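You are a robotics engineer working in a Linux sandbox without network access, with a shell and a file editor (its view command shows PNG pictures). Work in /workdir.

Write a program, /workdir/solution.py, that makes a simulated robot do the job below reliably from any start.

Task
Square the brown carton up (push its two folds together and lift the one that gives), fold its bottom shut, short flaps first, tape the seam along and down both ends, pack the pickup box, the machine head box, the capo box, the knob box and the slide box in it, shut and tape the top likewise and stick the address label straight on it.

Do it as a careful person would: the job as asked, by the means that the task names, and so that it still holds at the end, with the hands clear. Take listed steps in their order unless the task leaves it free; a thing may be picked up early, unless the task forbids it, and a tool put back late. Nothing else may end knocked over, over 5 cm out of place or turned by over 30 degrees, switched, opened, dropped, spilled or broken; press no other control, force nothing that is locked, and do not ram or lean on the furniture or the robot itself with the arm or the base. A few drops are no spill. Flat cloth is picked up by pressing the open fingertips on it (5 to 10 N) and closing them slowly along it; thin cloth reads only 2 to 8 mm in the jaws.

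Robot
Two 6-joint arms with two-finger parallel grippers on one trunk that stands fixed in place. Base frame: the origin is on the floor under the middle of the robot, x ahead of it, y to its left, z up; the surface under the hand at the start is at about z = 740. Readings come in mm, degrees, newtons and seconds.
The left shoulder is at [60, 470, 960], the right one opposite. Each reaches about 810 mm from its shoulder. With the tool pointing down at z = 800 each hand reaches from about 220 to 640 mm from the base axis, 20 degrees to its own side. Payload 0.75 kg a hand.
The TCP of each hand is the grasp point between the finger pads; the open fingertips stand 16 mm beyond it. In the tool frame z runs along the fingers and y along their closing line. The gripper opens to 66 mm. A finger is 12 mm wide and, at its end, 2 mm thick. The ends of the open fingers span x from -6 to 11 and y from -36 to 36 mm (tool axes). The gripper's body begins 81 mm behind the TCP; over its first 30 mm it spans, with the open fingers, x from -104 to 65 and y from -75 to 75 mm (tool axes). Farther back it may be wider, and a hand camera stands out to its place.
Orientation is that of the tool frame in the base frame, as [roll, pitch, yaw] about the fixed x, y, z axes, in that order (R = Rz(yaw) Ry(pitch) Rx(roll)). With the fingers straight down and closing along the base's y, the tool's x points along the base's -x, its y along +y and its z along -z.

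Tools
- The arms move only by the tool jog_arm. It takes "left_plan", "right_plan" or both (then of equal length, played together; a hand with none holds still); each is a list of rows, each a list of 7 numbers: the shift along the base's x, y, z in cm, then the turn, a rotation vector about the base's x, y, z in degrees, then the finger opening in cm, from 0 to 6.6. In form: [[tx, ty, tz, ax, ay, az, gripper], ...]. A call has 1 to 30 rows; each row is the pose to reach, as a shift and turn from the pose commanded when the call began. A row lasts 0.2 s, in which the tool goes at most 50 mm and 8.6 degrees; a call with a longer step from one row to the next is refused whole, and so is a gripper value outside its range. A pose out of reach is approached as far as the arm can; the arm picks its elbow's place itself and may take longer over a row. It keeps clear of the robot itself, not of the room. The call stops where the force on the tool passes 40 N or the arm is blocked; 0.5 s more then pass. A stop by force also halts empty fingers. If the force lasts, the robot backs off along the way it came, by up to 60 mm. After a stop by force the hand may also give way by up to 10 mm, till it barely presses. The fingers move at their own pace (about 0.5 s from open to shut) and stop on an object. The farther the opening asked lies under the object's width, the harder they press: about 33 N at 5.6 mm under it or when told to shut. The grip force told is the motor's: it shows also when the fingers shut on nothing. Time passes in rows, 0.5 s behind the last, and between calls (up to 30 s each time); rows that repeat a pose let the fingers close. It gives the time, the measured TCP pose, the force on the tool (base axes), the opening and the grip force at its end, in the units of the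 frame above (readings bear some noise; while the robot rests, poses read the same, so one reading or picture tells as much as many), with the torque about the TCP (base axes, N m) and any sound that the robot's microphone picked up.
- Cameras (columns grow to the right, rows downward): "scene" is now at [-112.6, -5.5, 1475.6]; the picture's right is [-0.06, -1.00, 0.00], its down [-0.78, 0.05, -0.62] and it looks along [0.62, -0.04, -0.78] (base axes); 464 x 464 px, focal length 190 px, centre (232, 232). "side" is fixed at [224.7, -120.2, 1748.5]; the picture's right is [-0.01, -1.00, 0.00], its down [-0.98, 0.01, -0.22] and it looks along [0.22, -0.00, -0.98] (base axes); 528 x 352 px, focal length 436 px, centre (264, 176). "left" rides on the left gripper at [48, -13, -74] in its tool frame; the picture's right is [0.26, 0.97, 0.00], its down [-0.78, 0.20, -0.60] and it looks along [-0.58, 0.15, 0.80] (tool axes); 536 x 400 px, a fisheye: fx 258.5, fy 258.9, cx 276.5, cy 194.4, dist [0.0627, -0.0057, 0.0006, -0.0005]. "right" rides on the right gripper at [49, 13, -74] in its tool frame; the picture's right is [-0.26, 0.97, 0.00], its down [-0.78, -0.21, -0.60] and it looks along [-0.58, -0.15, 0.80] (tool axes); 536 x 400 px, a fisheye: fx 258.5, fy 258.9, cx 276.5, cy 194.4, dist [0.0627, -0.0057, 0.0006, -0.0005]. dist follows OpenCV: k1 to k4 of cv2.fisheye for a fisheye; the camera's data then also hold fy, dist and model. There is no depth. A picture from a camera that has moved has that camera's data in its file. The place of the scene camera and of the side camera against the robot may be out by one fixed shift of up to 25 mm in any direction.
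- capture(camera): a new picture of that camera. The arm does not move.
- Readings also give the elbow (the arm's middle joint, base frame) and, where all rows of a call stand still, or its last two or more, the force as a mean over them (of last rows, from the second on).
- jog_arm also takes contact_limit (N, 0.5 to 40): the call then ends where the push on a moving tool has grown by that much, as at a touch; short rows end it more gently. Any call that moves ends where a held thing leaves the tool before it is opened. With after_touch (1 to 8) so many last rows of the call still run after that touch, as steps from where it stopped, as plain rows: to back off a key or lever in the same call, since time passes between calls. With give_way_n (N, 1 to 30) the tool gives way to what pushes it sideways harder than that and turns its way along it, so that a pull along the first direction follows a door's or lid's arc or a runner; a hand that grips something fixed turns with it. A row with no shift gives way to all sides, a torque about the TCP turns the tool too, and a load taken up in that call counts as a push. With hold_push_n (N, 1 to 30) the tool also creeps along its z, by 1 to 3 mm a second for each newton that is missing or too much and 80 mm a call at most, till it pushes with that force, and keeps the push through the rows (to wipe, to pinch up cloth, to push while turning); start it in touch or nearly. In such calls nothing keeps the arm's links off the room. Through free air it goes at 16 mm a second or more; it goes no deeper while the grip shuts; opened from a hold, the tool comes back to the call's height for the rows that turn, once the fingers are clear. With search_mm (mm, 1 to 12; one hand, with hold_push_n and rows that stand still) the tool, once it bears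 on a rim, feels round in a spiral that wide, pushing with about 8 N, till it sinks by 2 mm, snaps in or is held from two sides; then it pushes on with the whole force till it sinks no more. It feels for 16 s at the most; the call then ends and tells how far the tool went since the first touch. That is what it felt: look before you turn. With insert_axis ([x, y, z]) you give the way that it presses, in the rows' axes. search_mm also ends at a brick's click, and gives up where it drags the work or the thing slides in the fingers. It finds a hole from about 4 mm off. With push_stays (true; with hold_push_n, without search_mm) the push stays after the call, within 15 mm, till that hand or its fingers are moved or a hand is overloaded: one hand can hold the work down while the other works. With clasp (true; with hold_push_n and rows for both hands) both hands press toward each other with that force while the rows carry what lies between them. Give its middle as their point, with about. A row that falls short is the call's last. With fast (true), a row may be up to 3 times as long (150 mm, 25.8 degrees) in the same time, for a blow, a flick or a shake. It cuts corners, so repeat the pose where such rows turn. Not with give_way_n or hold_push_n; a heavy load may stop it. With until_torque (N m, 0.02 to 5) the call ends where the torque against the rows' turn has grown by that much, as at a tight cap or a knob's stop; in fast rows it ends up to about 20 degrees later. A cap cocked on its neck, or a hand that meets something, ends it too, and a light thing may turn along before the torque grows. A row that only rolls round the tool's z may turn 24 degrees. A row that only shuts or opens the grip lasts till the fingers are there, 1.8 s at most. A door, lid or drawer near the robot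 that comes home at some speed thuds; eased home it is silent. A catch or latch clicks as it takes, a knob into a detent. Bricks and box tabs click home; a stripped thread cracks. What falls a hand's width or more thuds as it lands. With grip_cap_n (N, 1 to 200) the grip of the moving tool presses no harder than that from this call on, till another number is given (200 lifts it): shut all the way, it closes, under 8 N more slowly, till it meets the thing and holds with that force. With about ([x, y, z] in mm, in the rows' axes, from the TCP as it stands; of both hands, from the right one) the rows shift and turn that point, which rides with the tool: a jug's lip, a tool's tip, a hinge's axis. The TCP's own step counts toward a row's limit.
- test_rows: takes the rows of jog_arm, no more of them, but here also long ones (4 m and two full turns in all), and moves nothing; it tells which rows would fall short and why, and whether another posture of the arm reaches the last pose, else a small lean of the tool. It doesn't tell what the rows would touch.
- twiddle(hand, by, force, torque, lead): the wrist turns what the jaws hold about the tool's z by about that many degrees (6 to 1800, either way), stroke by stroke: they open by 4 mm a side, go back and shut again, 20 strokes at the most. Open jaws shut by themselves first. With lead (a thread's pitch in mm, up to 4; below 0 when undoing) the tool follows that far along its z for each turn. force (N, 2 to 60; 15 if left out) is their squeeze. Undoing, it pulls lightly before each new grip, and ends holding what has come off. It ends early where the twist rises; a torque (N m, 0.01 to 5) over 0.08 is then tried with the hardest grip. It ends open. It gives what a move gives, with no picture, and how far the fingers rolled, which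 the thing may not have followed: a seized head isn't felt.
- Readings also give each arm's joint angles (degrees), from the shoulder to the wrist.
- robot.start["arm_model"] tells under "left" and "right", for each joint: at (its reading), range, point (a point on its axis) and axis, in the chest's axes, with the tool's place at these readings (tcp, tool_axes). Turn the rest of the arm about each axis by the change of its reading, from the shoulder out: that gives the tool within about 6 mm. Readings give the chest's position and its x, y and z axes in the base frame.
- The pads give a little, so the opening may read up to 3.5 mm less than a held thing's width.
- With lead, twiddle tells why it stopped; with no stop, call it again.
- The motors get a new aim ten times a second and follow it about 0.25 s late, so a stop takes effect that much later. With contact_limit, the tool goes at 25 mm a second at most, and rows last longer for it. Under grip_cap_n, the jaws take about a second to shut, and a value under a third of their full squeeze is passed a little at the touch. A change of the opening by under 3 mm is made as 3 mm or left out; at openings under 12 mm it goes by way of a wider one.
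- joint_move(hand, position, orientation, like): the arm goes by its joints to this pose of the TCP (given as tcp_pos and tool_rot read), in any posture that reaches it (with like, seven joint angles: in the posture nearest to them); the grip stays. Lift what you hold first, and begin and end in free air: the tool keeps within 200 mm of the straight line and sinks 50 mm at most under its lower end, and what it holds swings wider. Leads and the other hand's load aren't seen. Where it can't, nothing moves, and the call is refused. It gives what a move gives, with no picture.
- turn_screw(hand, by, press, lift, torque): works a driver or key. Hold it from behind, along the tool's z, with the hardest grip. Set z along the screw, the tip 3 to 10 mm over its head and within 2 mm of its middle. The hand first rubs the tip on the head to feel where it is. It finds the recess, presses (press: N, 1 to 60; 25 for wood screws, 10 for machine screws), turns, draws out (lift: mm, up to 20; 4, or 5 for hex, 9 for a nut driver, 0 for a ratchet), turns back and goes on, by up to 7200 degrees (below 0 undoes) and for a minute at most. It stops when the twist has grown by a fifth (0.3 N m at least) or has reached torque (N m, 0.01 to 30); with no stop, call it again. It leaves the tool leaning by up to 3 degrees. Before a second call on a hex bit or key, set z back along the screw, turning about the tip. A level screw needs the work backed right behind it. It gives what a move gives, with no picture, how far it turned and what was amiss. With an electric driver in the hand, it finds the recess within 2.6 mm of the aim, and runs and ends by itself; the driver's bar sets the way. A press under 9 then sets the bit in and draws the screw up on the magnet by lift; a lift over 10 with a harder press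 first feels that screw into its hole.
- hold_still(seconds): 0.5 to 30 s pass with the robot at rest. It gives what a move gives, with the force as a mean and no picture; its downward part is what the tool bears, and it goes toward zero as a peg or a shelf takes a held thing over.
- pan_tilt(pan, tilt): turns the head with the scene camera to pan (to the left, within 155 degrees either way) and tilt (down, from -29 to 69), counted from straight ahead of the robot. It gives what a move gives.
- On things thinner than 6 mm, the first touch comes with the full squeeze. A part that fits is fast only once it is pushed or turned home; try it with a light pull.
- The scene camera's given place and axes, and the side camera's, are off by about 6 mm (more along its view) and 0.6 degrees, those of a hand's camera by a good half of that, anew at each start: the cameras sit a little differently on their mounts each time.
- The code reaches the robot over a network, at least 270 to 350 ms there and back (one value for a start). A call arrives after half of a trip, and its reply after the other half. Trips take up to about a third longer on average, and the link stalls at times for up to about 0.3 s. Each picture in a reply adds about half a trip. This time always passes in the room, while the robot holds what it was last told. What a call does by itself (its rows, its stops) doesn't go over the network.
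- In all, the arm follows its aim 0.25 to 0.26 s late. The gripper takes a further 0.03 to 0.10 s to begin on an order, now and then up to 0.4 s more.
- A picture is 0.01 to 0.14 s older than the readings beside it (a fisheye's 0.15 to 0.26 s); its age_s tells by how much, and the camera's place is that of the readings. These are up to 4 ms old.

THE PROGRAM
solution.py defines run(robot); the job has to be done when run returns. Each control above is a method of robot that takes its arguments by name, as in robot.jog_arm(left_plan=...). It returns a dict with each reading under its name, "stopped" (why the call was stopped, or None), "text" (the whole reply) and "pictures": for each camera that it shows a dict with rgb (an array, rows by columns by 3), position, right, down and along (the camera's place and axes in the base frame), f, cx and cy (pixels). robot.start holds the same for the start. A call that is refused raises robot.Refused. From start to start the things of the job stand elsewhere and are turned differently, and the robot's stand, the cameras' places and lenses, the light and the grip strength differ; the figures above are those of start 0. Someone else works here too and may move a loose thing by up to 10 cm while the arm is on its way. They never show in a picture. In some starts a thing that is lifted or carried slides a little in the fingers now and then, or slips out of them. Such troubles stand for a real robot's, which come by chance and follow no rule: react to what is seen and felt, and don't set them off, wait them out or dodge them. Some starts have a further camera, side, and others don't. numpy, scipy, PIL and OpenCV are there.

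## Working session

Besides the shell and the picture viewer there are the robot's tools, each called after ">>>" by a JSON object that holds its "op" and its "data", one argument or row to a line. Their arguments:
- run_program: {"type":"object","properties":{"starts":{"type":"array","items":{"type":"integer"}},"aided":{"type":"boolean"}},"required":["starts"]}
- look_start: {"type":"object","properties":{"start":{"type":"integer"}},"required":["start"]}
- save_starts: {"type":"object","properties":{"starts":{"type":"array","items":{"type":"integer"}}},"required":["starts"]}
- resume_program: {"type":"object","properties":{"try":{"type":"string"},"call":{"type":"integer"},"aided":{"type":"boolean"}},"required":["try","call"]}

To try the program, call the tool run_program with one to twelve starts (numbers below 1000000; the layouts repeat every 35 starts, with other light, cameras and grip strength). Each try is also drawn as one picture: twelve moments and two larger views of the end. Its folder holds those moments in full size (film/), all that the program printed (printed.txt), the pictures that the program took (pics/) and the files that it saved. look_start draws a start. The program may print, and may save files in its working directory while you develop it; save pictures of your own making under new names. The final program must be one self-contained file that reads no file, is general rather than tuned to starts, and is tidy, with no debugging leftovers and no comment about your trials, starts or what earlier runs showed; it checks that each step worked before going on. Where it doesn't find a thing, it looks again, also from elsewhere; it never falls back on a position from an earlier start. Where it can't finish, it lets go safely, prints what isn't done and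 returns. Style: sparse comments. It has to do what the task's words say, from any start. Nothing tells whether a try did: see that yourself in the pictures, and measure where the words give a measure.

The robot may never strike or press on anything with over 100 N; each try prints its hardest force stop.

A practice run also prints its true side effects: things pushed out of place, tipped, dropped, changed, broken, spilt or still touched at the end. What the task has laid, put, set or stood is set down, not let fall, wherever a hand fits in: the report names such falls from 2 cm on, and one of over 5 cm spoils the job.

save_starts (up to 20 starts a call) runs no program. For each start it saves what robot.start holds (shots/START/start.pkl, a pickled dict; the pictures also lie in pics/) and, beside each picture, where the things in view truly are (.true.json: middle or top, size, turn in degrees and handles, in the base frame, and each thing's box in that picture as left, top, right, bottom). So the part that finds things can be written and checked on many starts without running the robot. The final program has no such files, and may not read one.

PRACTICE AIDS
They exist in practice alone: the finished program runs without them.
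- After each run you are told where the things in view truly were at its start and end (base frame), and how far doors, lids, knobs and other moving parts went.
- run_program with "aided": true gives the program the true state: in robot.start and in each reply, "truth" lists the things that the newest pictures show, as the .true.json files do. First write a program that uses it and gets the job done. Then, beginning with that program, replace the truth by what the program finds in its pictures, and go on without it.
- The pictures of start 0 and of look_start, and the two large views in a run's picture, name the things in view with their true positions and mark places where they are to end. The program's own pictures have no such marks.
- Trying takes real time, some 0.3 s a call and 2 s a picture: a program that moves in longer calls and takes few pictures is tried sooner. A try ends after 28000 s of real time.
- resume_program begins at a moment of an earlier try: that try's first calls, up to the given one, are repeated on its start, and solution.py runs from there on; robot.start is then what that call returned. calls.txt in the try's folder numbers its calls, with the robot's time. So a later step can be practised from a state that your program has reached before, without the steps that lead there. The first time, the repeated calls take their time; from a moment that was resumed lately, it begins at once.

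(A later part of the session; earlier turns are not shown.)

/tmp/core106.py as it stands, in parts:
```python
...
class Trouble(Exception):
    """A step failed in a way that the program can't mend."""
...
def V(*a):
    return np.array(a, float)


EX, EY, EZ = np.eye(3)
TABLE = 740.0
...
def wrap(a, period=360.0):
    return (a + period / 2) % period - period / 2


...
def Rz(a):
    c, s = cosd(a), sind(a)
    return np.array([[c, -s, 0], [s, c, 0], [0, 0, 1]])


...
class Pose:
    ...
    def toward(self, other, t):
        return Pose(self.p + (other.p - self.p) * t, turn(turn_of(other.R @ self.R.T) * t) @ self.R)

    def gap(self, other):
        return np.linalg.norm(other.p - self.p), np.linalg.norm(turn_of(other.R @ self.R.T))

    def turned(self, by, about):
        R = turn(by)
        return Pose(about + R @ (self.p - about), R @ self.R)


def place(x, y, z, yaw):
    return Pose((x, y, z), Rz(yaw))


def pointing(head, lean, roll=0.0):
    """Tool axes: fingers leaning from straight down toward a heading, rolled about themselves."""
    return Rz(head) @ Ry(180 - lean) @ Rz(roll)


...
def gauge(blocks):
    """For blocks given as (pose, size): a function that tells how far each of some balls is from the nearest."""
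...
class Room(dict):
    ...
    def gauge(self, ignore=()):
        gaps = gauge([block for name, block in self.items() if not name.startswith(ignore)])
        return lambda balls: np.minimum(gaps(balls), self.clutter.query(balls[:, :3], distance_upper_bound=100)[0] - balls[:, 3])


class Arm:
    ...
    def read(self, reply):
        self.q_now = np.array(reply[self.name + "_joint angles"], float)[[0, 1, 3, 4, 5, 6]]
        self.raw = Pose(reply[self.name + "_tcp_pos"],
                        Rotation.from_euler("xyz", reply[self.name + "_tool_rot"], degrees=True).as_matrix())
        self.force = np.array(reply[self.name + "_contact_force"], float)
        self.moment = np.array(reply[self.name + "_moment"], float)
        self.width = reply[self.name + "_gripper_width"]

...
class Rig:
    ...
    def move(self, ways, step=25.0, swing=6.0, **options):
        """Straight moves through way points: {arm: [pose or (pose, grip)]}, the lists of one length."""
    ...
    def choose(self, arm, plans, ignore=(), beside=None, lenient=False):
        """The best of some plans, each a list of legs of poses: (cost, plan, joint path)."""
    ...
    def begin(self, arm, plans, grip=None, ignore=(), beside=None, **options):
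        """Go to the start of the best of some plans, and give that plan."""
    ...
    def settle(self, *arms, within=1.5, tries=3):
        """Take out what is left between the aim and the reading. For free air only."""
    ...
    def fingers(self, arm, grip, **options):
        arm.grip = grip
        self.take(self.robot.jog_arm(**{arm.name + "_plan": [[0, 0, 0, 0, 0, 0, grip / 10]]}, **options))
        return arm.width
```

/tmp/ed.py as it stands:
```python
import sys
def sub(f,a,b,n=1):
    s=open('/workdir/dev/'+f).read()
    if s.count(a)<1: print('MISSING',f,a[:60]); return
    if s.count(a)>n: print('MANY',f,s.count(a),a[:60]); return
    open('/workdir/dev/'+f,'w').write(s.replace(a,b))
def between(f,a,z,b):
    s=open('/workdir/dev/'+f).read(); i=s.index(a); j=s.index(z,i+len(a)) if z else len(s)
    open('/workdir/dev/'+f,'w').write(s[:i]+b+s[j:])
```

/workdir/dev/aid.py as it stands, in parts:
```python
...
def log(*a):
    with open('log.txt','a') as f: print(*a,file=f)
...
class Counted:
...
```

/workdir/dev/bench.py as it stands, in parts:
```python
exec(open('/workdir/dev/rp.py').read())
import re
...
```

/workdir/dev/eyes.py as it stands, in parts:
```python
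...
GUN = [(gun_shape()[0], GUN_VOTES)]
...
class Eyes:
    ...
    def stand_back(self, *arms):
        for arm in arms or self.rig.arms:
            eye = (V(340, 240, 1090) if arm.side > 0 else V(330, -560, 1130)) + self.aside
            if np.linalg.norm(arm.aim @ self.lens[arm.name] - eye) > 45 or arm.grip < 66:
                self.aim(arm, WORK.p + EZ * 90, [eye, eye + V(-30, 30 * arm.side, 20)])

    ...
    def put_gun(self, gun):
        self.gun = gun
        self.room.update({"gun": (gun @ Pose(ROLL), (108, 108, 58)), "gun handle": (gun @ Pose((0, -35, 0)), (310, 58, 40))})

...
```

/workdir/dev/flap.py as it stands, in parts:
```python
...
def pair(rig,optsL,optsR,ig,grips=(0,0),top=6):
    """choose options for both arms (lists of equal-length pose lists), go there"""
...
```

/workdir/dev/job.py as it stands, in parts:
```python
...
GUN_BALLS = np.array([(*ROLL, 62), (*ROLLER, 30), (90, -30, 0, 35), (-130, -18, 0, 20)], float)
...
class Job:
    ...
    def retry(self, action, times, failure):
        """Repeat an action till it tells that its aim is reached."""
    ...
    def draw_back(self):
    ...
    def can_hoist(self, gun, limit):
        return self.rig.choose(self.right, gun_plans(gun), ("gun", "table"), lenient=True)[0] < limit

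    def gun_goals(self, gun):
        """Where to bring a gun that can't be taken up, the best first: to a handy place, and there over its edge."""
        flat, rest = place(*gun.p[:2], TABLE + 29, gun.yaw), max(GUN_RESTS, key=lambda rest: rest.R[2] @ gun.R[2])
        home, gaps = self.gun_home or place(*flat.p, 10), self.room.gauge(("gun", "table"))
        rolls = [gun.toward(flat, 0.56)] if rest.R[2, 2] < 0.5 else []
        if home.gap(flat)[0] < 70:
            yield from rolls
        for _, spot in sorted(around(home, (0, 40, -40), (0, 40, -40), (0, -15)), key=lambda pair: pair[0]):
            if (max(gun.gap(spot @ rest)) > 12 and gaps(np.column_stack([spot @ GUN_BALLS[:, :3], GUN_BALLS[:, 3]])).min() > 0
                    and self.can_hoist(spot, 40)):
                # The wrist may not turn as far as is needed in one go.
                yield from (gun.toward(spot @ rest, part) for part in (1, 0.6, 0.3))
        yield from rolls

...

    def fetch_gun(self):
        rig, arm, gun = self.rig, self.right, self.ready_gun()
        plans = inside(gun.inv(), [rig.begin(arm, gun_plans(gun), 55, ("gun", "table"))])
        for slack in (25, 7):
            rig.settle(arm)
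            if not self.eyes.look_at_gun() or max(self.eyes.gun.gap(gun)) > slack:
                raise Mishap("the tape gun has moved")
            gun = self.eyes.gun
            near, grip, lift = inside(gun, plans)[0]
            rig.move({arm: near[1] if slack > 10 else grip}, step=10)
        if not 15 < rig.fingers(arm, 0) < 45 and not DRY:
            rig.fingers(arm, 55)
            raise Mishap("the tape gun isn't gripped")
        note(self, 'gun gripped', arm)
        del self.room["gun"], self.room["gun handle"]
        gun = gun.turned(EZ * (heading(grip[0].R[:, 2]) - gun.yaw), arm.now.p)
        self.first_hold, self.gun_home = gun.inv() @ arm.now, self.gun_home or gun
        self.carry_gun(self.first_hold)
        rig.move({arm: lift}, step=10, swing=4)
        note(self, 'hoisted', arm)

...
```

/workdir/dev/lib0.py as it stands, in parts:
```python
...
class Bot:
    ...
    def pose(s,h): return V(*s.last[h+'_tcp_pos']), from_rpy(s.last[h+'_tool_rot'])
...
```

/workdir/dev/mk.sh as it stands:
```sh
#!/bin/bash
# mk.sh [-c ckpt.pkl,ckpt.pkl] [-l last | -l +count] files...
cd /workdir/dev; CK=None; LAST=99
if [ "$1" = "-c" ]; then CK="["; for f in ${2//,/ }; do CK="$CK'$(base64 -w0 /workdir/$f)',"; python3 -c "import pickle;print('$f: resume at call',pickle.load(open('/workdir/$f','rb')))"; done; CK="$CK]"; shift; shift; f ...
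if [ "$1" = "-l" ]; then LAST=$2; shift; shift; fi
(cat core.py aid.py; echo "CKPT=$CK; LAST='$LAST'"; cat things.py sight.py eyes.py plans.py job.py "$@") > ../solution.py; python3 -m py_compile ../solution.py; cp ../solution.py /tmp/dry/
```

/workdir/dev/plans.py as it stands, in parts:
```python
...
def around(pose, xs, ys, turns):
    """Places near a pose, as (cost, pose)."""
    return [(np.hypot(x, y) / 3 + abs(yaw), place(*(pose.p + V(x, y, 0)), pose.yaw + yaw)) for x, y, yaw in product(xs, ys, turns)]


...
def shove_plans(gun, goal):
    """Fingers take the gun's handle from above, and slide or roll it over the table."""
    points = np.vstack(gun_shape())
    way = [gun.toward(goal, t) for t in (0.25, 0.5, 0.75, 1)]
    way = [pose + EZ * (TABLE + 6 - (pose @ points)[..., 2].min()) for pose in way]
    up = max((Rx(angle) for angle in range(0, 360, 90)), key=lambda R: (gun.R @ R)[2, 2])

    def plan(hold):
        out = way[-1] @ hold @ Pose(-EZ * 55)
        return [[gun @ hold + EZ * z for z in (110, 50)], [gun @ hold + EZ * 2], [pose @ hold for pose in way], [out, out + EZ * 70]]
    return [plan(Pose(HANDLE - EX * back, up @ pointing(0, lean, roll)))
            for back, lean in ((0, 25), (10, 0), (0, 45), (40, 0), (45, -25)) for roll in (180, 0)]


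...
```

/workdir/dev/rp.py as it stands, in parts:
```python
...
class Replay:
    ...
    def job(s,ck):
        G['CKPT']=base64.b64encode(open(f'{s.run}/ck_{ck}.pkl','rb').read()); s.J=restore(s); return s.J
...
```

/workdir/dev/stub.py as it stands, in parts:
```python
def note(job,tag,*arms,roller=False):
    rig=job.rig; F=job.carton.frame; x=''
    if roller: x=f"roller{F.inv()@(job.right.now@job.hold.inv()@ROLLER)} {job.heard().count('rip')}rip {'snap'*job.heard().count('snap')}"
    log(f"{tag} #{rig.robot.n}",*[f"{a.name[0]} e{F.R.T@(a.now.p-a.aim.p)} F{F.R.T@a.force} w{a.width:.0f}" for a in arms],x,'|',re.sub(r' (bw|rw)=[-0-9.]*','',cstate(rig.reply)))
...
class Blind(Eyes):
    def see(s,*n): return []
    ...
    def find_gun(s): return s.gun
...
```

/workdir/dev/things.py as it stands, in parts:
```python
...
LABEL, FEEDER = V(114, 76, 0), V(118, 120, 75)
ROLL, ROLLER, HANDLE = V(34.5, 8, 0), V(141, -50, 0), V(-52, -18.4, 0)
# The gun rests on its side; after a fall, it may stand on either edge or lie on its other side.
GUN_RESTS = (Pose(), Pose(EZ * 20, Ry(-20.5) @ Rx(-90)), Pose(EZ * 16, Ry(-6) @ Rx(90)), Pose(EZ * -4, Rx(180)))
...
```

```bash
cd /workdir; cat > /tmp/e4.py <<'EOF'
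exec(open('/tmp/ed.py').read())
sub('things.py','ROLL, ROLLER, HANDLE = V(34.5, 8, 0), V(141, -50, 0), V(-52, -18.4, 0)','ROLL, ROLLER, HANDLE, TAIL = V(34.5, 8, 0), V(141, -50, 0), V(-52, -18.4, 0), V(-126, -18.4, 0)')
sub('plans.py','''    def plan(hold):
        out = way[-1] @ hold @ Pose(-EZ * 55)
        return [[gun @ hold + EZ * z for z in (110, 50)], [gun @ hold + EZ * 2], [pose @ hold for pose in way], [out, out + EZ * 70]]
    return [plan(Pose(HANDLE - EX * back, up @ pointing(0, lean, roll)))
            for back, lean in ((0, 25), (10, 0), (0, 45), (40, 0), (45, -25)) for roll in (180, 0)]
''','''    holds = [Pose(HANDLE - EX * back, up @ pointing(0, lean, roll))
             for back, lean in ((0, 25), (10, 0), (0, 45), (40, 0), (45, -25)) for roll in (180, 0)]
    return [[[gun @ hold + EZ * z for z in (110, 50, 2)], [pose @ hold for pose in way]] for hold in holds]


def flip_plans(gun, goal):
    """A gun on its wrong side is lifted by its tail till it has swung down in the fingers, spun round and laid down again."""
    def plan(roll, spin):
        at = lambda pose, roll, ahead, z, lean=0: Pose(pose @ TAIL + Rz(pose.yaw) @ V(ahead, 0, z), pointing(pose.yaw, lean, roll))
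        up = [at(gun, roll, *key) for key in ((20, 150, 15), (100, 280, 42), (100, 285))]
        down = [at(goal, roll + 180, *key) for key in ((140, 285), (135, 246), (81, 226), (41, 204), (0, 166), (0, 0))]
        half = up[-1].turned(EZ * (wrap(goal.yaw - gun.yaw) + spin) / 2, up[-1].p)
        return [[at(gun, roll, 0, z) for z in (110, 50, 2)], [*up, half, *down]]
    return [plan(roll, spin) for roll in (180, 0) for spin in (180, -180)]
''')
sub('plans.py','''in range(0, 360, 90)), key=lambda R: (gun.R @ R)[2, 2])

    holds''','''in range(0, 360, 90)), key=lambda R: (gun.R @ R)[2, 2])
    holds''')
between('job.py','    def gun_goals(self, gun):','    def fetch_gun(self):','''    def gun_moves(self, gun):
        """How to set right a gun that can't be taken up, the best first: pairs of a goal and the plans for it."""
        flat, rest = place(*gun.p[:2], TABLE + 29, gun.yaw), max(GUN_RESTS, key=lambda rest: rest.R[2] @ gun.R[2])
        home, gaps = self.gun_home or place(*flat.p, 10), self.room.gauge(("gun", "table"))
        shove = lambda goal, part: (gun.toward(goal, part), shove_plans(gun, gun.toward(goal, part)))
        rolls = [shove(flat, 0.56)] if abs(rest.R[2, 2]) < 0.5 else []
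        if home.gap(flat)[0] < 70:
            yield from rolls
        for _, spot in sorted(around(home, (0, 40, -40), (0, 40, -40), (0, -15)), key=lambda pair: pair[0]):
            if gaps(np.column_stack([spot @ GUN_BALLS[:, :3], GUN_BALLS[:, 3]])).min() > 0 and self.can_hoist(spot, 40):
                if rest.R[2, 2] < -0.5:
                    yield spot, flip_plans(gun, spot)
                if max(gun.gap(spot @ rest)) > 12:
                    # The wrist may not turn as far as is needed in one go.
                    yield from (shove(spot @ rest, part) for part in (1, 0.6, 0.3))
        yield from rolls

    def ready_gun(self):
        """Look at the gun, and set it right if it has fallen over or lies where it can't be taken up."""
        rig, arm = self.rig, self.right
        for _ in range(7):
            gun = self.eyes.find_gun()
            if gun.R[2, 2] > 0.999 and self.can_hoist(gun, 80):
                return gun
            goal, plans = next((move for move in self.gun_moves(gun) if rig.choose(arm, move[1], ("gun",), lenient=True)[0] < 70),
                               (None, None))
            log('SHOVE GUN', goal and (goal.p, round(goal.yaw), goal.R[2], len(plans)))
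            if goal is None:
                break
            near, way = rig.begin(arm, plans, 58, ("gun",))
            rig.settle(arm)
            rig.move({arm: near[1:]}, step=10)
            rig.fingers(arm, 0)
            with suppress(Mishap):
                rig.move({arm: way}, step=8, swing=4)
            note(self, 'shoved', arm)
            rig.fingers(arm, 52)
            self.eyes.put_gun(goal)
            self.draw_back()
            self.eyes.stand_back(arm)
        raise Trouble("the tape gun can't be set right")

''')
EOF
python3 /tmp/e4.py; bash dev/mk.sh stub.py; cat > /tmp/r3.py <<'EOF'
exec(open('/workdir/dev/rp.py').read())
np.set_printoptions(precision=1,suppress=True,linewidth=200)
import time
for run in ('107_start36','107_start45','107_start2'):
  R=Replay(run); J=R.job(11); rig=J.rig; arm=rig.right; J.gun_home=home=J.eyes.gun; print(run,home.p,home.yaw)
  rng=np.random.default_rng(1)
  for k in range(8):
    g=place(416,-524,769,61) if k==0 else place(rng.uniform(380,600),rng.uniform(-700,-400),769,rng.uniform(-60,180))
    g=g@GUN_RESTS[3]; out=[]; t=time.time(); s=f'{g.p} {g.yaw:.0f}'
    for _ in range(5):
        J.eyes.put_gun(g)
        goal,plans=next((m for m in J.gun_moves(g) if rig.choose(arm,m[1],('gun',),lenient=True)[0]<70),(None,None))
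        if goal is None: out.append('none'); break
        out.append(('flip' if len(plans)==4 else 'slide')+f'{rig.choose(arm,plans,("gun",),lenient=True)[0]:.0f}'); g=goal
        if len(plans)==4: break
    print('  ',s,out,round(time.time()-t))
EOF
timeout 550 python3 /tmp/r3.py 2>&1 | cut -c1-200 | tail -30
```

```text
107_start36 [ 562.7 -581.1  769. ] -5.156022690394254
   [ 416. -524.  765.] 61 ['slide8', 'slide7', 'slide7', 'slide7', 'slide7'] 4
   [ 492.6 -414.9  765. ] -25 ['slide14', 'slide7', 'slide7', 'slide7', 'slide7'] 4
   [ 588.7 -606.5  765. ] 42 ['slide8', 'slide7', 'slide7', 'slide7', 'slide7'] 4
   [ 562.1 -577.2  765. ] 72 ['slide9', 'slide7', 'slide7', 'slide7', 'slide7'] 4
   [ 386.1 -473.9  765. ] 69 ['slide9', 'slide7', 'slide7', 'slide7', 'slide7'] 4
   [ 452.5 -463.5  765. ] 13 ['slide8', 'slide7', 'slide7', 'slide7', 'slide7'] 4
   [ 479.8 -659.8  765. ] 37 ['slide8', 'slide7', 'slide7', 'slide7', 'slide7'] 4
   [ 424.8 -621.3  765. ] 120 ['slide9', 'slide7', 'slide7', 'slide7', 'slide7'] 4
107_start45 [ 509.1 -734.5  769. ] 20.740097255638048
   [ 416. -524.  765.] 61 ['slide7', 'flip27'] 1
   [ 492.6 -414.9  765. ] -25 ['slide12', 'flip27'] 1
   [ 588.7 -606.5  765. ] 42 ['slide7', 'flip27'] 1
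   [ 562.1 -577.2  765. ] 72 ['slide8', 'flip27'] 1
   [ 386.1 -473.9  765. ] 69 ['slide8', 'flip27'] 1
   [ 452.5 -463.5  765. ] 13 ['slide9', 'flip27'] 1
   [ 479.8 -659.8  765. ] 37 ['slide5', 'flip27'] 1
   [ 424.8 -621.3  765. ] 120 ['slide9', 'flip27'] 1
107_start2 [ 414.2 -447.4  769. ] 16.84064108975557
   [ 416. -524.  765.] 61 ['flip12'] 1
   [ 492.6 -414.9  765. ] -25 ['slide16', 'flip17'] 1
   [ 588.7 -606.5  765. ] 42 ['flip37'] 1
   [ 562.1 -577.2  765. ] 72 ['slide8', 'flip17'] 1
   [ 386.1 -473.9  765. ] 69 ['flip10'] 1
   [ 452.5 -463.5  765. ] 13 ['flip17'] 1
   [ 479.8 -659.8  765. ] 37 ['slide36', 'flip17'] 1
   [ 424.8 -621.3  765. ] 120 ['slide26', 'flip17'] 1
```

```bash
cd /workdir; cat > /tmp/e5.py <<'EOF'
exec(open('/tmp/ed.py').read())
sub('job.py','''        home, gaps = self.gun_home or place(*flat.p, 10), self.room.gauge(("gun", "table"))
''','''        flipped, gaps = rest.R[2, 2] < -0.5, self.room.gauge(("gun", "table"))
        home = place(450, np.clip(gun.p[1], -650, -520), TABLE + 29, 15) if flipped else self.gun_home or place(*flat.p, 10)
''')
sub('job.py','''                if rest.R[2, 2] < -0.5:
''','''                if flipped:
''')
EOF
python3 /tmp/e5.py; bash dev/mk.sh stub.py;  timeout 550 python3 /tmp/r3.py 2>&1 | cut -c1-200 | tail -30; sed -n 1003,1009p runs/107_start36/calls.txt; grep CHECKP runs/107_start36/log.txt | tail -1
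```

```text
107_start36 [ 562.7 -581.1  769. ] -5.156022690394254
   [ 416. -524.  765.] 61 ['flip8'] 0
   [ 492.6 -414.9  765. ] -25 ['slide14', 'flip9'] 1
   [ 588.7 -606.5  765. ] 42 ['flip13'] 0
   [ 562.1 -577.2  765. ] 72 ['flip8'] 0
   [ 386.1 -473.9  765. ] 69 ['flip8'] 0
   [ 452.5 -463.5  765. ] 13 ['flip9'] 0
   [ 479.8 -659.8  765. ] 37 ['flip8'] 0
   [ 424.8 -621.3  765. ] 120 ['slide9', 'flip8'] 1
107_start45 [ 509.1 -734.5  769. ] 20.740097255638048
   [ 416. -524.  765.] 61 ['flip8'] 0
   [ 492.6 -414.9  765. ] -25 ['slide12', 'flip9'] 1
   [ 588.7 -606.5  765. ] 42 ['flip10'] 0
   [ 562.1 -577.2  765. ] 72 ['flip8'] 0
   [ 386.1 -473.9  765. ] 69 ['flip8'] 0
   [ 452.5 -463.5  765. ] 13 ['flip9'] 0
   [ 479.8 -659.8  765. ] 37 ['flip8'] 0
   [ 424.8 -621.3  765. ] 120 ['slide9', 'flip8'] 1
107_start2 [ 414.2 -447.4  769. ] 16.84064108975557
   [ 416. -524.  765.] 61 ['flip8'] 0
   [ 492.6 -414.9  765. ] -25 ['slide13', 'flip9'] 1
   [ 588.7 -606.5  765. ] 42 ['flip34'] 1
   [ 562.1 -577.2  765. ] 72 ['slide8', 'flip8'] 1
   [ 386.1 -473.9  765. ] 69 ['flip8'] 1
   [ 452.5 -463.5  765. ] 13 ['flip9'] 1
   [ 479.8 -659.8  765. ] 37 ['slide36', 'flip14'] 4
   [ 424.8 -621.3  765. ] 120 ['slide26', 'flip8'] 3
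1003 1718.0 s jog_arm
1004 1724.8 s jog_arm
1005 1726.4 s jog_arm
1006 1733.8 s jog_arm
1007 1737.2 s jog_arm
1008 1738.2 s joint_move
1009 1738.5 s capture
CHECKPOINT 11 987
```

```bash
cd /workdir; cat > dev/x1.py <<'EOF'

_restore=restore
def restore(robot):
    job=_restore(robot); rig=job.rig; arm=job.right
    gun=job.eyes.find_gun(); job.gun_home=gun
    goal=place(470,-560,769,30)@GUN_RESTS[3]
    near, way = rig.begin(arm, flip_plans(gun, goal), 58, ("gun",))
    rig.settle(arm)
    rig.move({arm: near[1:]}, step=10)
    rig.fingers(arm, 0)
    for pose in way:
        with suppress(Mishap):
            rig.move({arm: pose}, step=8, swing=4)
        note(job, 'flip', arm); job.eyes.see('scene'); log([(t['centre'],t['yaw']) for k,t in Counted.T.items() if 'gun' in k])
    rig.fingers(arm, 52)
    job.eyes.put_gun(goal)
    job.draw_back()
    job.eyes.stand_back(arm)
    job.retry(job.return_gun,4,'no')
    job.eyes.stand_back(arm); job.eyes.find_gun()
    return job
EOF
bash dev/mk.sh -c runs/107_start21/ck_1.pkl,runs/107_start2/ck_1.pkl,runs/107_start47/ck_1.pkl -l 0 stub.py x1.py
```

```text
runs/107_start21/ck_1.pkl: resume at call 55
runs/107_start2/ck_1.pkl: resume at call 49
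runs/107_start47/ck_1.pkl: resume at call 53
```

```bash
cd /workdir && ls dev && wc -l dev/*.py solution.py && cat dev/x1.py && ls runs | tail -15
```

```text
aid.py
base.py
bench.py
cam.py
cart.py
ck.py
clasp.py
col.py
core.py
d.sh
da.sh
dbg.py
dry.py
eyes.py
f1.py
f2.py
f3.py
f4.py
feas.py
first.py
flap.py
gp.py
gunlib.py
gunpos.py
guns.pkl
head.py
job.py
kin.py
l.sh
lay.py
lib0.py
main.py
mk.sh
mont.py
moved.py
off.py
old
ortho.py
p.sh
pic.py
pics.sh
plans.py
q.sh
rp.py
sight.py
stub.py
t1.py
t2.py
t3.py
t4.py
t5.py
t6.py
things.py
tidy.py
tl.sh
v1.py
v2.py
v3.py
v4.py
v5.py
v6.py
v7.py
v8.py
v9.py
x1.py
x2.py
x3.py
    117 dev/aid.py
    593 dev/base.py
     24 dev/bench.py
     24 dev/cam.py
     15 dev/cart.py
      8 dev/ck.py
     22 dev/clasp.py
     35 dev/col.py
    546 dev/core.py
     10 dev/dbg.py
     49 dev/dry.py
    529 dev/eyes.py
     24 dev/f1.py
      6 dev/f2.py
      8 dev/f3.py
     17 dev/f4.py
     19 dev/feas.py
      1 dev/first.py
     52 dev/flap.py
      8 dev/gp.py
     15 dev/gunlib.py
     15 dev/gunpos.py
      4 dev/head.py
    925 dev/job.py
     32 dev/kin.py
     30 dev/lay.py
     48 dev/lib0.py
     13 dev/main.py
     18 dev/mont.py
     17 dev/moved.py
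     12 dev/off.py
     17 dev/ortho.py
     18 dev/pic.py
    289 dev/plans.py
     47 dev/rp.py
    162 dev/sight.py
     54 dev/stub.py
      4 dev/t1.py
      4 dev/t2.py
     12 dev/t3.py
     12 dev/t4.py
      5 dev/t5.py
     29 dev/t6.py
    101 dev/things.py
     15 dev/tidy.py
     10 dev/v1.py
     48 dev/v2.py
     17 dev/v3.py
     21 dev/v4.py
     14 dev/v5.py
     12 dev/v6.py
     21 dev/v7.py
      6 dev/v8.py
     10 dev/v9.py
     21 dev/x1.py
     18 dev/x2.py
      1 dev/x3.py
   2745 solution.py
   6949 total

_restore=restore
def restore(robot):
    job=_restore(robot); rig=job.rig; arm=job.right
    gun=job.eyes.find_gun(); job.gun_home=gun
    goal=place(470,-560,769,30)@GUN_RESTS[3]
    near, way = rig.begin(arm, flip_plans(gun, goal), 58, ("gun",))
    rig.settle(arm)
    rig.move({arm: near[1:]}, step=10)
    rig.fingers(arm, 0)
    for pose in way:
        with suppress(Mishap):
            rig.move({arm: pose}, step=8, swing=4)
        note(job, 'flip', arm); job.eyes.see('scene'); log([(t['centre'],t['yaw']) for k,t in Counted.T.items() if 'gun' in k])
    rig.fingers(arm, 52)
    job.eyes.put_gun(goal)
    job.draw_back()
    job.eyes.stand_back(arm)
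    job.retry(job.return_gun,4,'no')
    job.eyes.stand_back(arm); job.eyes.find_gun()
    return job
106_start6
106_start7
106_start8
107_start2
107_start21
107_start26
107_start3
107_start33
107_start36
107_start40
107_start44
107_start45
107_start47
107_start50
107_start57
```

>>> {"op": "resume_program", "data": {
  "try": "107_start21",
  "call": 55,
  "aided": true
}}

```text
start 21: the program ran to its end; ended at 315 s after 87 calls; force stops 1, the hardest at 40 N; side effects: none; picture: runs/108_start21/film.png
truly, at the start (base frame, mm): brown carton middle [349.0, -101.0, 742.0], turned -87.0 degrees; pickup box middle [286.0, 120.0, 759.0], turned -81.0 degrees; brown carton inside top [305.0, -103.0, 823.0], turned -87.0 degrees; machine head box middle [482.0, 318.0, 756.0], turned 170.0 degrees; capo box middle [396.0, 110.0, 753.0], turned -8.0 degrees; knob box middle [569.0, -86.0, 754.0], turned -155.0 degrees; slide box middle [375.0, 219.0, 756.0], turned 117.0 degrees; address label middle [576.0, 178.0, 815.0], turned -106.0 degrees; brown carton left wall middle [347.0, -61.0, 748.0], turned to 2.0 degrees (shut 90.0, open 0.0); brown carton left bottom flap middle [260.0, -65.0, 748.0], turned to 0.0 degrees (shut 90.0, open 0.0); brown carton left top flap middle [434.0, -56.0, 748.0], turned to 0.0 degrees (shut 90.0, open 0.0); brown carton front bottom flap middle [258.0, -106.0, 742.0], turned to 0.0 degrees (shut 90.0, open 0.0); brown carton front top flap middle [440.0, -96.0, 742.0], turned to 0.0 degrees (shut 90.0, open 0.0); brown carton back wall middle [358.0, -260.0, 751.0], turned to 178.0 degrees (shut 90.0, open 0.0); brown carton back bottom flap middle [266.0, -265.0, 751.0], turned to 0.0 degrees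 (shut 90.0, open 0.0); brown carton back top flap middle [449.0, -256.0, 751.0], turned to 0.0 degrees (shut 90.0, open 0.0)
truly, at the end (base frame, mm): brown carton middle [349.0, -101.0, 742.0], turned -87.0 degrees; pickup box middle [286.0, 120.0, 759.0], turned -81.0 degrees; brown carton inside top [305.0, -103.0, 823.0], turned -87.0 degrees; machine head box middle [482.0, 318.0, 756.0], turned 170.0 degrees; capo box middle [396.0, 110.0, 753.0], turned -8.0 degrees; knob box middle [569.0, -86.0, 754.0], turned -155.0 degrees; slide box middle [375.0, 219.0, 756.0], turned 117.0 degrees; address label middle [576.0, 178.0, 815.0], turned -106.0 degrees; red tape gun middle [432.0, -520.0, 769.0], turned 10.0 degrees; label feeder middle [601.0, 171.0, 777.0], turned -106.0 degrees; brown carton left wall middle [347.0, -61.0, 748.0], turned to 2.0 degrees (shut 90.0, open 0.0); brown carton left top flap middle [434.0, -56.0, 748.0], turned to 0.0 degrees (shut 90.0, open 0.0); brown carton right wall middle [360.0, -301.0, 745.0], turned to 2.0 degrees (shut 90.0, open 0.0); brown carton right bottom flap middle [272.0, -305.0, 745.0], turned to -0.0 degrees (shut 90.0, open 0.0); brown carton left bottom flap middle [260.0, -65.0, 748.0], turned to 0.0 degrees (shut 90.0, open 0.0); brown carton back wall middle [358.0, -260.0, 751.0], turned to 178.0 degrees (shut 90.0, open 0.0)
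truly, parts that move: brown carton left wall turns from 90 (shut) to 0 (open) degrees: 2 at the start, 2 to 2 on the way, 2 at the end; brown carton left bottom flap turns from 90 (shut) to 0 (open) degrees: 0 at the start, 0 to 0 on the way, 0 at the end; brown carton left top flap turns from 90 (shut) to 0 (open) degrees: 0 at the start, 0 to 0 on the way, 0 at the end; brown carton front bottom flap turns from 90 (shut) to 0 (open) degrees: 0 at the start, 0 to 0 on the way, 0 at the end; brown carton front top flap turns from 90 (shut) to 0 (open) degrees: 0 at the start, 0 to 0 on the way, 0 at the end; brown carton back wall turns from 90 (shut) to 0 (open) degrees: 178 at the start, 178 to 178 on the way, 178 at the end; brown carton back bottom flap turns from 90 (shut) to 0 (open) degrees: 0 at the start, 0 to 0 on the way, 0 at the end; brown carton back top flap turns from 90 (shut) to 0 (open) degrees: 0 at the start, 0 to 0 on the way, 0 at the end
```

```bash
cd /workdir && sed -n 1,330p dev/job.py
```

```text
# ---------------------------------------------------------------- the job

GUN_BALLS = np.array([(*ROLL, 62), (*ROLLER, 30), (90, -30, 0, 35), (-130, -18, 0, 20)], float)
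# How far from its bottom the carton is clasped to turn it: about at its balance, lest it swing between the hands.
BALANCE = 57
ON_SIDE = Pose((0, HIGH / 2 - BALANCE, WIDE + 2))
ALONG_FINGERS = np.array([(0, 0, 16), (0, 0, -60)], float)
STACKS = (("machine head box", "capo box", "knob box"), ("pickup box", "slide box"))


def far_from(places, points, distance):
    return np.all([np.linalg.norm(points - place, axis=1) > distance for place in places], axis=0)


class Job:
    def __init__(self, robot):
        self.rig = Rig(robot)
        self.left, self.right = self.rig.arms
        self.room, self.eyes = self.rig.room, Eyes(self.rig)
        self.hold = self.first_hold = self.gun_home = self.sticker = self.work = self.lying = self.flat = None
        self.packed, self.claims, self.awkward, self.skimming = {}, {}, False, -2.5
        self.barred, self.spoilt = [], []

    @property
    def carton(self):
        return self.eyes.carton

    @property
    def claimed(self):
        return np.any(list(self.claims.values()), axis=0)

    def steps(self):
        return [("find the things", self.eyes.survey), ("make room", self.make_room), ("square the carton up", self.square),
                ("stand it bottom up", self.upend), ("fold the bottom shut", self.fold_shut), ("tape the bottom", self.tape),
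                ("turn it on its side", self.turn_on_side), ("stand it upright", self.upend), ("spread the flaps", self.spread),
                ("pack the boxes", self.pack), ("fold the top shut", self.fold_shut), ("tape the top", self.tape),
                ("stick the label on", self.label)]

    def do(self, step):
        self.retry(lambda _: step() or True, 3, "a move keeps failing")

    def let_go(self):
        """Set down what the hands hold, and take them away."""
        failures = (Trouble, self.rig.robot.Refused)
        with suppress(*failures):
            self.retry(self.return_gun, 2, "the tape gun isn't put back")
        for arm in self.rig.arms:
            with suppress(*failures):
                if arm.load:
                    self.rig.move({arm: arm.aim - EZ * (arm.aim.p[2] - TABLE - 15)}, step=5, contact_limit=10)
            arm.bear()
            self.rig.fingers(arm, max(30, min(66, arm.width + 20)))
        with suppress(*failures):
            self.draw_back()
            self.eyes.stand_back()

    # -- small means

    def retry(self, action, times, failure):
        """Repeat an action till it tells that its aim is reached."""
        for attempt in range(times):
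            try:
                if action(attempt):
                    return
            except Mishap as mishap:
                print("trying again:", mishap)
                log('MISHAP', mishap)
                self.awkward = isinstance(mishap, Awkward)
                self.draw_back()
        raise Trouble(failure)

    def draw_back(self):
        for arm in self.rig.arms:
            back, up = -arm.aim.R[:, 2] * 35, EZ * 65
            for shifts in ((back, back + up), (back + up,), (up,), (back,)):
                way = [arm.aim + shift for shift in shifts]
                if arm.aim.p[2] < 1020 and arm.follow(dense([arm.aim, *way])):
                    with suppress(Mishap):
                        self.rig.move({arm: way}, step=12)
                    break

    def together(self, ways, **options):
        """Both hands through their legs at once, whatever the legs' lengths."""
        count = max(map(len, ways.values()))
        self.rig.move({arm: [way[min(k, len(way) - 1)] for k in range(count)] for arm, way in ways.items()}, **options)

    def feel(self, poses, push):
        """Go down from some poses till each hand bears with some force on what lies there. Gives the further shifts."""
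        idle, shifts = {arm: arm.force[2] for arm in poses}, {arm: np.zeros(3) for arm in poses}
        for _ in range(4 if DRY else 8):
            lacking = {arm: push - (arm.force[2] - idle[arm]) for arm in poses if arm.force[2] - idle[arm] < push - 2}
            if not lacking:
                break
            for arm in lacking:
                shifts[arm] = shifts[arm] - EZ * np.clip(lacking[arm] / 2.5, 2, 4)
            self.rig.move({arm: poses[arm] + shifts[arm] for arm in lacking})
        return shifts

    def bear_on(self, arm, deepest, push):
        """Go on toward a pose in steps, till the hand bears down with some force."""
        for k, pose in enumerate(dense([arm.aim, deepest], 4)[1:]):
            # At first the joints' friction adds to the reading.
            if arm.force[2] < push or k < 2 and np.linalg.norm(arm.force) < push + 6:
                self.rig.move({arm: pose})

    def heard(self):
        return re.findall(r"rip|snap", " ".join(self.rig.sounds))

    # -- the small boxes

    def outline(self, pose, size, ends=0.0, sides=0.0):
        """Points all over a box's top, with margins."""
        return pose @ np.array([(x * (size[0] / 2 + ends), y * (size[1] / 2 + sides), size[2] / 2 - 8)
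                                for x in np.linspace(-1, 1, 5) for y in np.linspace(-1, 1, 4)])

    def spots(self, name, centre, claimed):
        """Free places for a box on the table, the nearest to a point first."""
        size, free = self.eyes.sizes[name], self.eyes.free & ~np.asarray(claimed)
        blocks = [block for other, block in self.room.items() if other not in ("table", "stand", name)]
        fingers = [(box, V(36, self.eyes.sizes[other][1] + 44, 80)) for other, box in self.eyes.boxes.items() if other != name]
        gaps, clear = gauge(blocks), gauge(blocks + fingers)
        inner = ndimage.binary_erosion(free, iterations=5) & ndimage.binary_erosion(self.eyes.top, iterations=8)
        grid = GRID[::3, ::3][inner[::3, ::3]] + EZ * (TABLE + size[2] / 2)
        grid = grid[(clear(dots(grid)) > size[1] / 2) & (grid[:, 0] < 620) & far_from(self.spoilt, grid, 25)]
        for point in sorted(grid, key=lambda p: np.linalg.norm(p[:2] - centre)):
            for spot in (place(*point, yaw) for yaw in range(0, 360, 30)):
                outline, gripped = self.outline(spot, size, 6, 6), self.outline(spot, size, -20, 20)
                if (charted(free, outline[None]).all() and min(clear(dots(outline)).min(), gaps(dots(gripped)).min()) > 3
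                        and self.room.clutter.query(np.vstack([outline, gripped]) - EZ * 15)[0].min() > 18):
                    yield spot

    def reachable(self, arm, tool, name, limit=28, ignore=(), height=85):
        return bool(arm.postures(tool)) and self.rig.rate(arm, [tool + EZ * height, tool], ("table", name, *ignore))[0] < limit

    def pickable(self, name, arm, box=None, limit=28, packing=False):
        """The holds by which an arm can take a box, those with room for the fingers first."""
        box, size = box or self.eyes.boxes[name], self.eyes.sizes[name]
        gaps = self.room.gauge(("table", name))
        rooms = [(gaps(finger_balls(box @ hold, min(66, size[1] + 24))).min(), hold) for hold in box_holds(size, packing)]
        for room, hold in sorted(rooms, key=lambda pair: (pair[0] < 3, pair[0] < 7)):
            tool = box @ hold
            barred = any(np.linalg.norm(tool @ ALONG_FINGERS - points, axis=1).max() < 7 for points in self.barred)
            if room > -4 and not barred and self.reachable(arm, tool, name, limit):
                yield hold

    def pick(self, name, arm, hold):
        """Grip a box. False where it lies otherwise than was thought."""
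        size, box, rig = self.eyes.sizes[name], self.eyes.boxes[name], self.rig
        rig.begin(arm, [[[box @ hold + EZ * 85, box @ hold]]], min(66, size[1] + 24), ("table", name))
        for height, slack in ((32, 25), (0, 7)):
            rig.settle(arm)
            # A hold stays barred if the hand doesn't get there.
            self.barred.append(box @ hold @ ALONG_FINGERS)
            seen = self.eyes.look_at_box(name, arm) or (box if height else None)
            if seen is None or max(seen.gap(box)) > slack or np.any(self.eyes.sizes[name] != size):
                self.draw_back()
                return False
            box = seen
            rig.move({arm: box @ hold + EZ * height}, step=16 if height else 8)
            self.barred.pop()
        if DRY: globals()["HELD"] = size[1]
        if not size[1] - 7 < rig.fingers(arm, 0) < size[1] + 6:
            rig.fingers(arm, 66)
            raise Mishap(f"the {name} isn't gripped")
        note(self, 'gripped ' + name, arm)
        del self.room[name]
        middle = hold.inv() @ (V(-1, 0, 1)[:, None] * EX * (size[0] - size[1]) / 2)
        arm.bear(0.1, np.column_stack([middle, [size[1] * 0.65] * 3]))
        return True

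    def set_down(self, name, arm, hold, goal, ignore=()):
        rig, tool = self.rig, goal() @ hold
        above = 968 - tool.p[2] if ignore else 70
        rig.begin(arm, [[[tool + EZ * above, tool + EZ * 20]]], None, ("table", *BOXES, *ignore))
        rig.settle(arm)
        hold = self.eyes.box_in_hand(name, arm, hold)
        tool = goal(arm) @ hold
        rig.move({arm: [tool + EZ * above, tool + EZ * 22]}, step=12)
        rig.settle(arm)
        note(self, 'over', arm)
        rig.move({arm: tool - EZ * 2}, step=5)
        note(self, 'down', arm)
        if arm.now.p[2] > tool.p[2] + 14:
            raise Mishap(f"the {name} doesn't go down")
        self.eyes.put_box(name, arm.now @ hold.inv())
        arm.bear()
        rig.fingers(arm, min(66, self.eyes.sizes[name][1] + 16))
        with suppress(Mishap):
            rig.move({arm: tool + EZ * above}, step=15)

    def carry(self, name, arm, hold, goal, ignore=()):
        """Take a box and set it down where goal() tells, or else back where it was. Tells whether it got there."""
        if not self.pick(name, arm, hold):
            return False
        size, origin, tries = self.eyes.sizes[name], self.eyes.boxes[name], 3 if ignore else 1
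        for attempt in range(tries + 3):
            try:
                self.rig.move({arm: arm.aim + EZ * max(0, (845 if attempt == 0 else 968) - arm.aim.p[2])}, step=16)
                self.set_down(name, arm, hold, *((goal, ignore) if attempt < tries else (lambda *_: origin,)))
                return attempt < tries
            except Mishap as mishap:
                print("trying again:", mishap)
                log('CARRY', mishap, arm.width)
                if self.rig.fingers(arm, 0) < size[1] - 9:
                    arm.bear()
                    self.eyes.put_box(name, arm.now @ hold.inv())
                    raise Mishap(f"the {name} has slipped out") from None
                self.spoilt += [goal().p] * (attempt == 0 and not ignore)
        raise Trouble(f"the {name} can't be set down")

    def relocate(self, name, centre, suits=None, anywhere=False):
        """Move a box to a free place on the table with whichever arm can."""
        suits = suits or (lambda spot: any(self.pickable(name, self.left, spot, 16)))
        for arm in self.rig.arms:
            holds = list(islice(self.pickable(name, arm), 6))
            for spot in islice(self.spots(name, centre, not anywhere and self.claimed), 400) if holds else ():
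                hold = next((hold for hold in holds if self.reachable(arm, spot @ hold, name, 22)), None)
                if hold and suits(spot):
                    log('relocate', name, arm.name, self.eyes.boxes[name].p, spot.p, spot.yaw)
                    self.eyes.stand_back(self.rig.other(arm))
                    self.carry(name, arm, hold, lambda *_: spot)
                    return True
        return False

    def rakes(self, name):
        """Ways to draw a box nearer, as (cost, arm, direction, plan). Shoving other boxes along costs much."""
        box, size, ignore = self.eyes.boxes[name], self.eyes.sizes[name], ("table", name)
        for swerve, arm in product((0, 30, -30, 55, -55), self.rig.arms):
            out = Rz(swerve) @ unit((box.p - arm.shoulder) * V(1, 1, 0))
            ahead = self.outline(box - out * 55, size)
            shoves, jams = (self.room.gauge(passed)(dots(ahead)).min() < 0 for passed in (ignore, (*ignore, *BOXES)))
            if not jams and charted(self.eyes.top, ahead[None] - EX * 25).all():
                plans = [plan for plan in rake_plans(arm, box, size, out) if far_from(self.spoilt, plan[1][0].p[None], 14)]
                cost, plan, _ = self.rig.choose(arm, plans, ignore)
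                if plan:
                    yield cost + abs(swerve) / 3 + 100 * shoves, arm, out, plan

    def rake(self, name):
        """Draw a box nearer that neither hand can take, or else move one that is in the way of that."""
        rig, boxes, ignore = self.rig, self.eyes.boxes, ("table", name)
        box, way = boxes[name], min(self.rakes(name), key=lambda way: way[0], default=None)
        if way is None:
            return any(self.relocate(other, V(380, 260)) for other in boxes if 0 < boxes[other].gap(box)[0] < 160)
        _, arm, out, plan = way
        log('rake', name, arm.name, round(way[0]), box.p, out, plan[1][0].p)
        self.eyes.stand_back(rig.other(arm))
        rig.begin(arm, [plan], 66, ignore)
        seen = self.eyes.look_at_box(name, arm)
        if seen and seen.gap(box)[0] < 12:
            self.spoilt.append(plan[1][0].p)
            near, down, pull, leave = rig.begin(arm, [[[pose + (seen.p - box.p) for pose in leg] for leg in plan]], 0, ignore)
            rig.move({arm: near[1]})
            rig.settle(arm)
            rig.move({arm: down + pull + leave}, step=6)
            self.eyes.put_box(name, seen - out * 48)
        return True

    def clear(self, views=None):
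        """Bring the boxes off the parts of the table that are claimed, and within the left hand's reach."""
        covered = lambda name: charted(self.claimed, self.outline(self.eyes.boxes[name], self.eyes.sizes[name])[None]).sum()

        def step(attempt):
            self.eyes.look_at_boxes(None if attempt else views)
            far = [name for name in self.eyes.boxes if "flat" in self.claims and not any(self.pickable(name, self.left))]
            names = sorted((name for name in self.eyes.boxes if covered(name) or name in far), key=covered)
            log('in the way', names, [(n, self.eyes.boxes[n].p, round(self.eyes.boxes[n].yaw)) for n in far])
            return not (any(self.relocate(name, V(380, 260)) for name in names)
                        or any(self.relocate(name, V(300, 20), anywhere=True) for name in far)
                        or any(self.rake(name) for name in far))
        self.retry(step, 24, "the boxes are in the carton's way")

    # -- making room

    def site(self, name, spots, sweep, tasks):
        """Claim the best of some places for a stage of the work. The places come as (cost, pose);
        sweep(pose) gives the points that the carton passes, tasks(pose) what the arms are to do."""
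        ignore = ("table", "carton", *BOXES)
        gaps, best = self.room.gauge(ignore + ("stand",)), (np.inf, None, None)
        for cost, spot in sorted(spots, key=lambda pair: pair[0]):
            if cost >= best[0]:
                break
            shapes = [dots(sweep(spot))]
            gap = gaps(shapes[0]).min()
            cost += max(0, 30 - gap) + 5 * max(0, 14 - gap)
            for arm, plans in tasks(spot):
                if cost < best[0]:
                    more, _, path = self.rig.choose(arm, plans, ignore)
                    cost += more
                    shapes += [np.vstack([arm.balls(q) for q in path])] if path else []
            best = min(best, (cost, spot, shapes), key=lambda b: b[0])
        if best[1] is None:
            raise Trouble("there is no room to work on the carton")
        log('site', name, round(best[0]), best[1].p, round(best[1].yaw), round(gaps(best[2][0]).min()))
        ring = np.array([Rz(a) @ EX for a in range(0, 360, 30)])
        low = [balls[balls[:, 2] - balls[:, 3] < TABLE + 52] for balls in best[2]]
        self.claims[name] = np.any([patch((balls[:, None, :3] + ring * (balls[:, None, 3:] + 20)).reshape(-1, 3))
                                    for balls in low if len(balls)], axis=0)
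        return best[1]

    def lay_out(self):
        """Choose where the carton is to stand, to lie on its side and to be opened."""
        left, right, now = self.left, self.right, self.carton.frame

        def standing(spot):
            low, high = spot + EZ * UPRIGHT, spot + EZ * BOTTOM_UP
            yield from ((left, short_flap_plans(rim)) for rim in (low, high))
            yield from ((left, near_flap_plans(low, -18)), (left, span_plans(low)), (left, steady_plans(low)))
            yield from ((right, far_flap_plans(low, -18)), (right, wedge_plans(low)))
            yield from ((arm, spread_plans(arm, low, 0)) for arm in (left, right))
        self.work = self.site("standing", around(WORK, (0, -12), (0, -15, -30), (0, -5)),
                              lambda spot: Carton(spot + EZ * UPRIGHT, True, 90, (0, 0, -30, -30), True).sweep([spot, spot]), standing)

        shut = Carton(self.work + EZ * BOTTOM_UP, True, 90, [90] * 4)
        upright, turning = self.work + EZ * UPRIGHT, lambda spot: (shut.frame - EZ * BALANCE, spot @ ON_SIDE, 90)
        self.lying = self.site(
            "lying", around(place(452, -170, TABLE, -66), (0, -15, -30), (0, -15, -30, -45, -60), (0, 7, 14)),
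            lambda spot: np.vstack([shut.sweep(clasp_way(*turning(spot))),
                                    Carton(spot, floored=True).sweep(swing_way(Carton(spot, floored=True), upright))]),
            lambda spot: [(arm, clasp_plans(arm, *turning(spot))) for arm in (left, right)]
            + [(right, swing_plans(Carton(spot, floored=True), upright))])

        corners = cuboid((408, 264, 0))[0] + EX * WIDE
        moved = lambda spot: np.linalg.norm(spot @ corners - now @ corners, axis=1).mean()
        spots = [place(x, y, TABLE, yaw) for x in range(350, 451, 20) for y in range(-310, 21, 15)
                 for yaw in {np.clip(now.yaw, -100, -76), -104, -96, -88, -76}]
        self.flat = self.site(
            "flat", [(0, now)] + [(4 + moved(spot) / 12, spot) for spot in spots],
            lambda spot: np.vstack([self.carton.sweep([now, spot], spot is not now),
```

```bash
cd /workdir && ls runs/108_start21 && cat runs/108_start21/printed.txt | /tmp/f 220 | tail -60
```

```text
calls.txt
film
film.png
log.txt
looks.pkl
pics
printed.txt
solution.py
```

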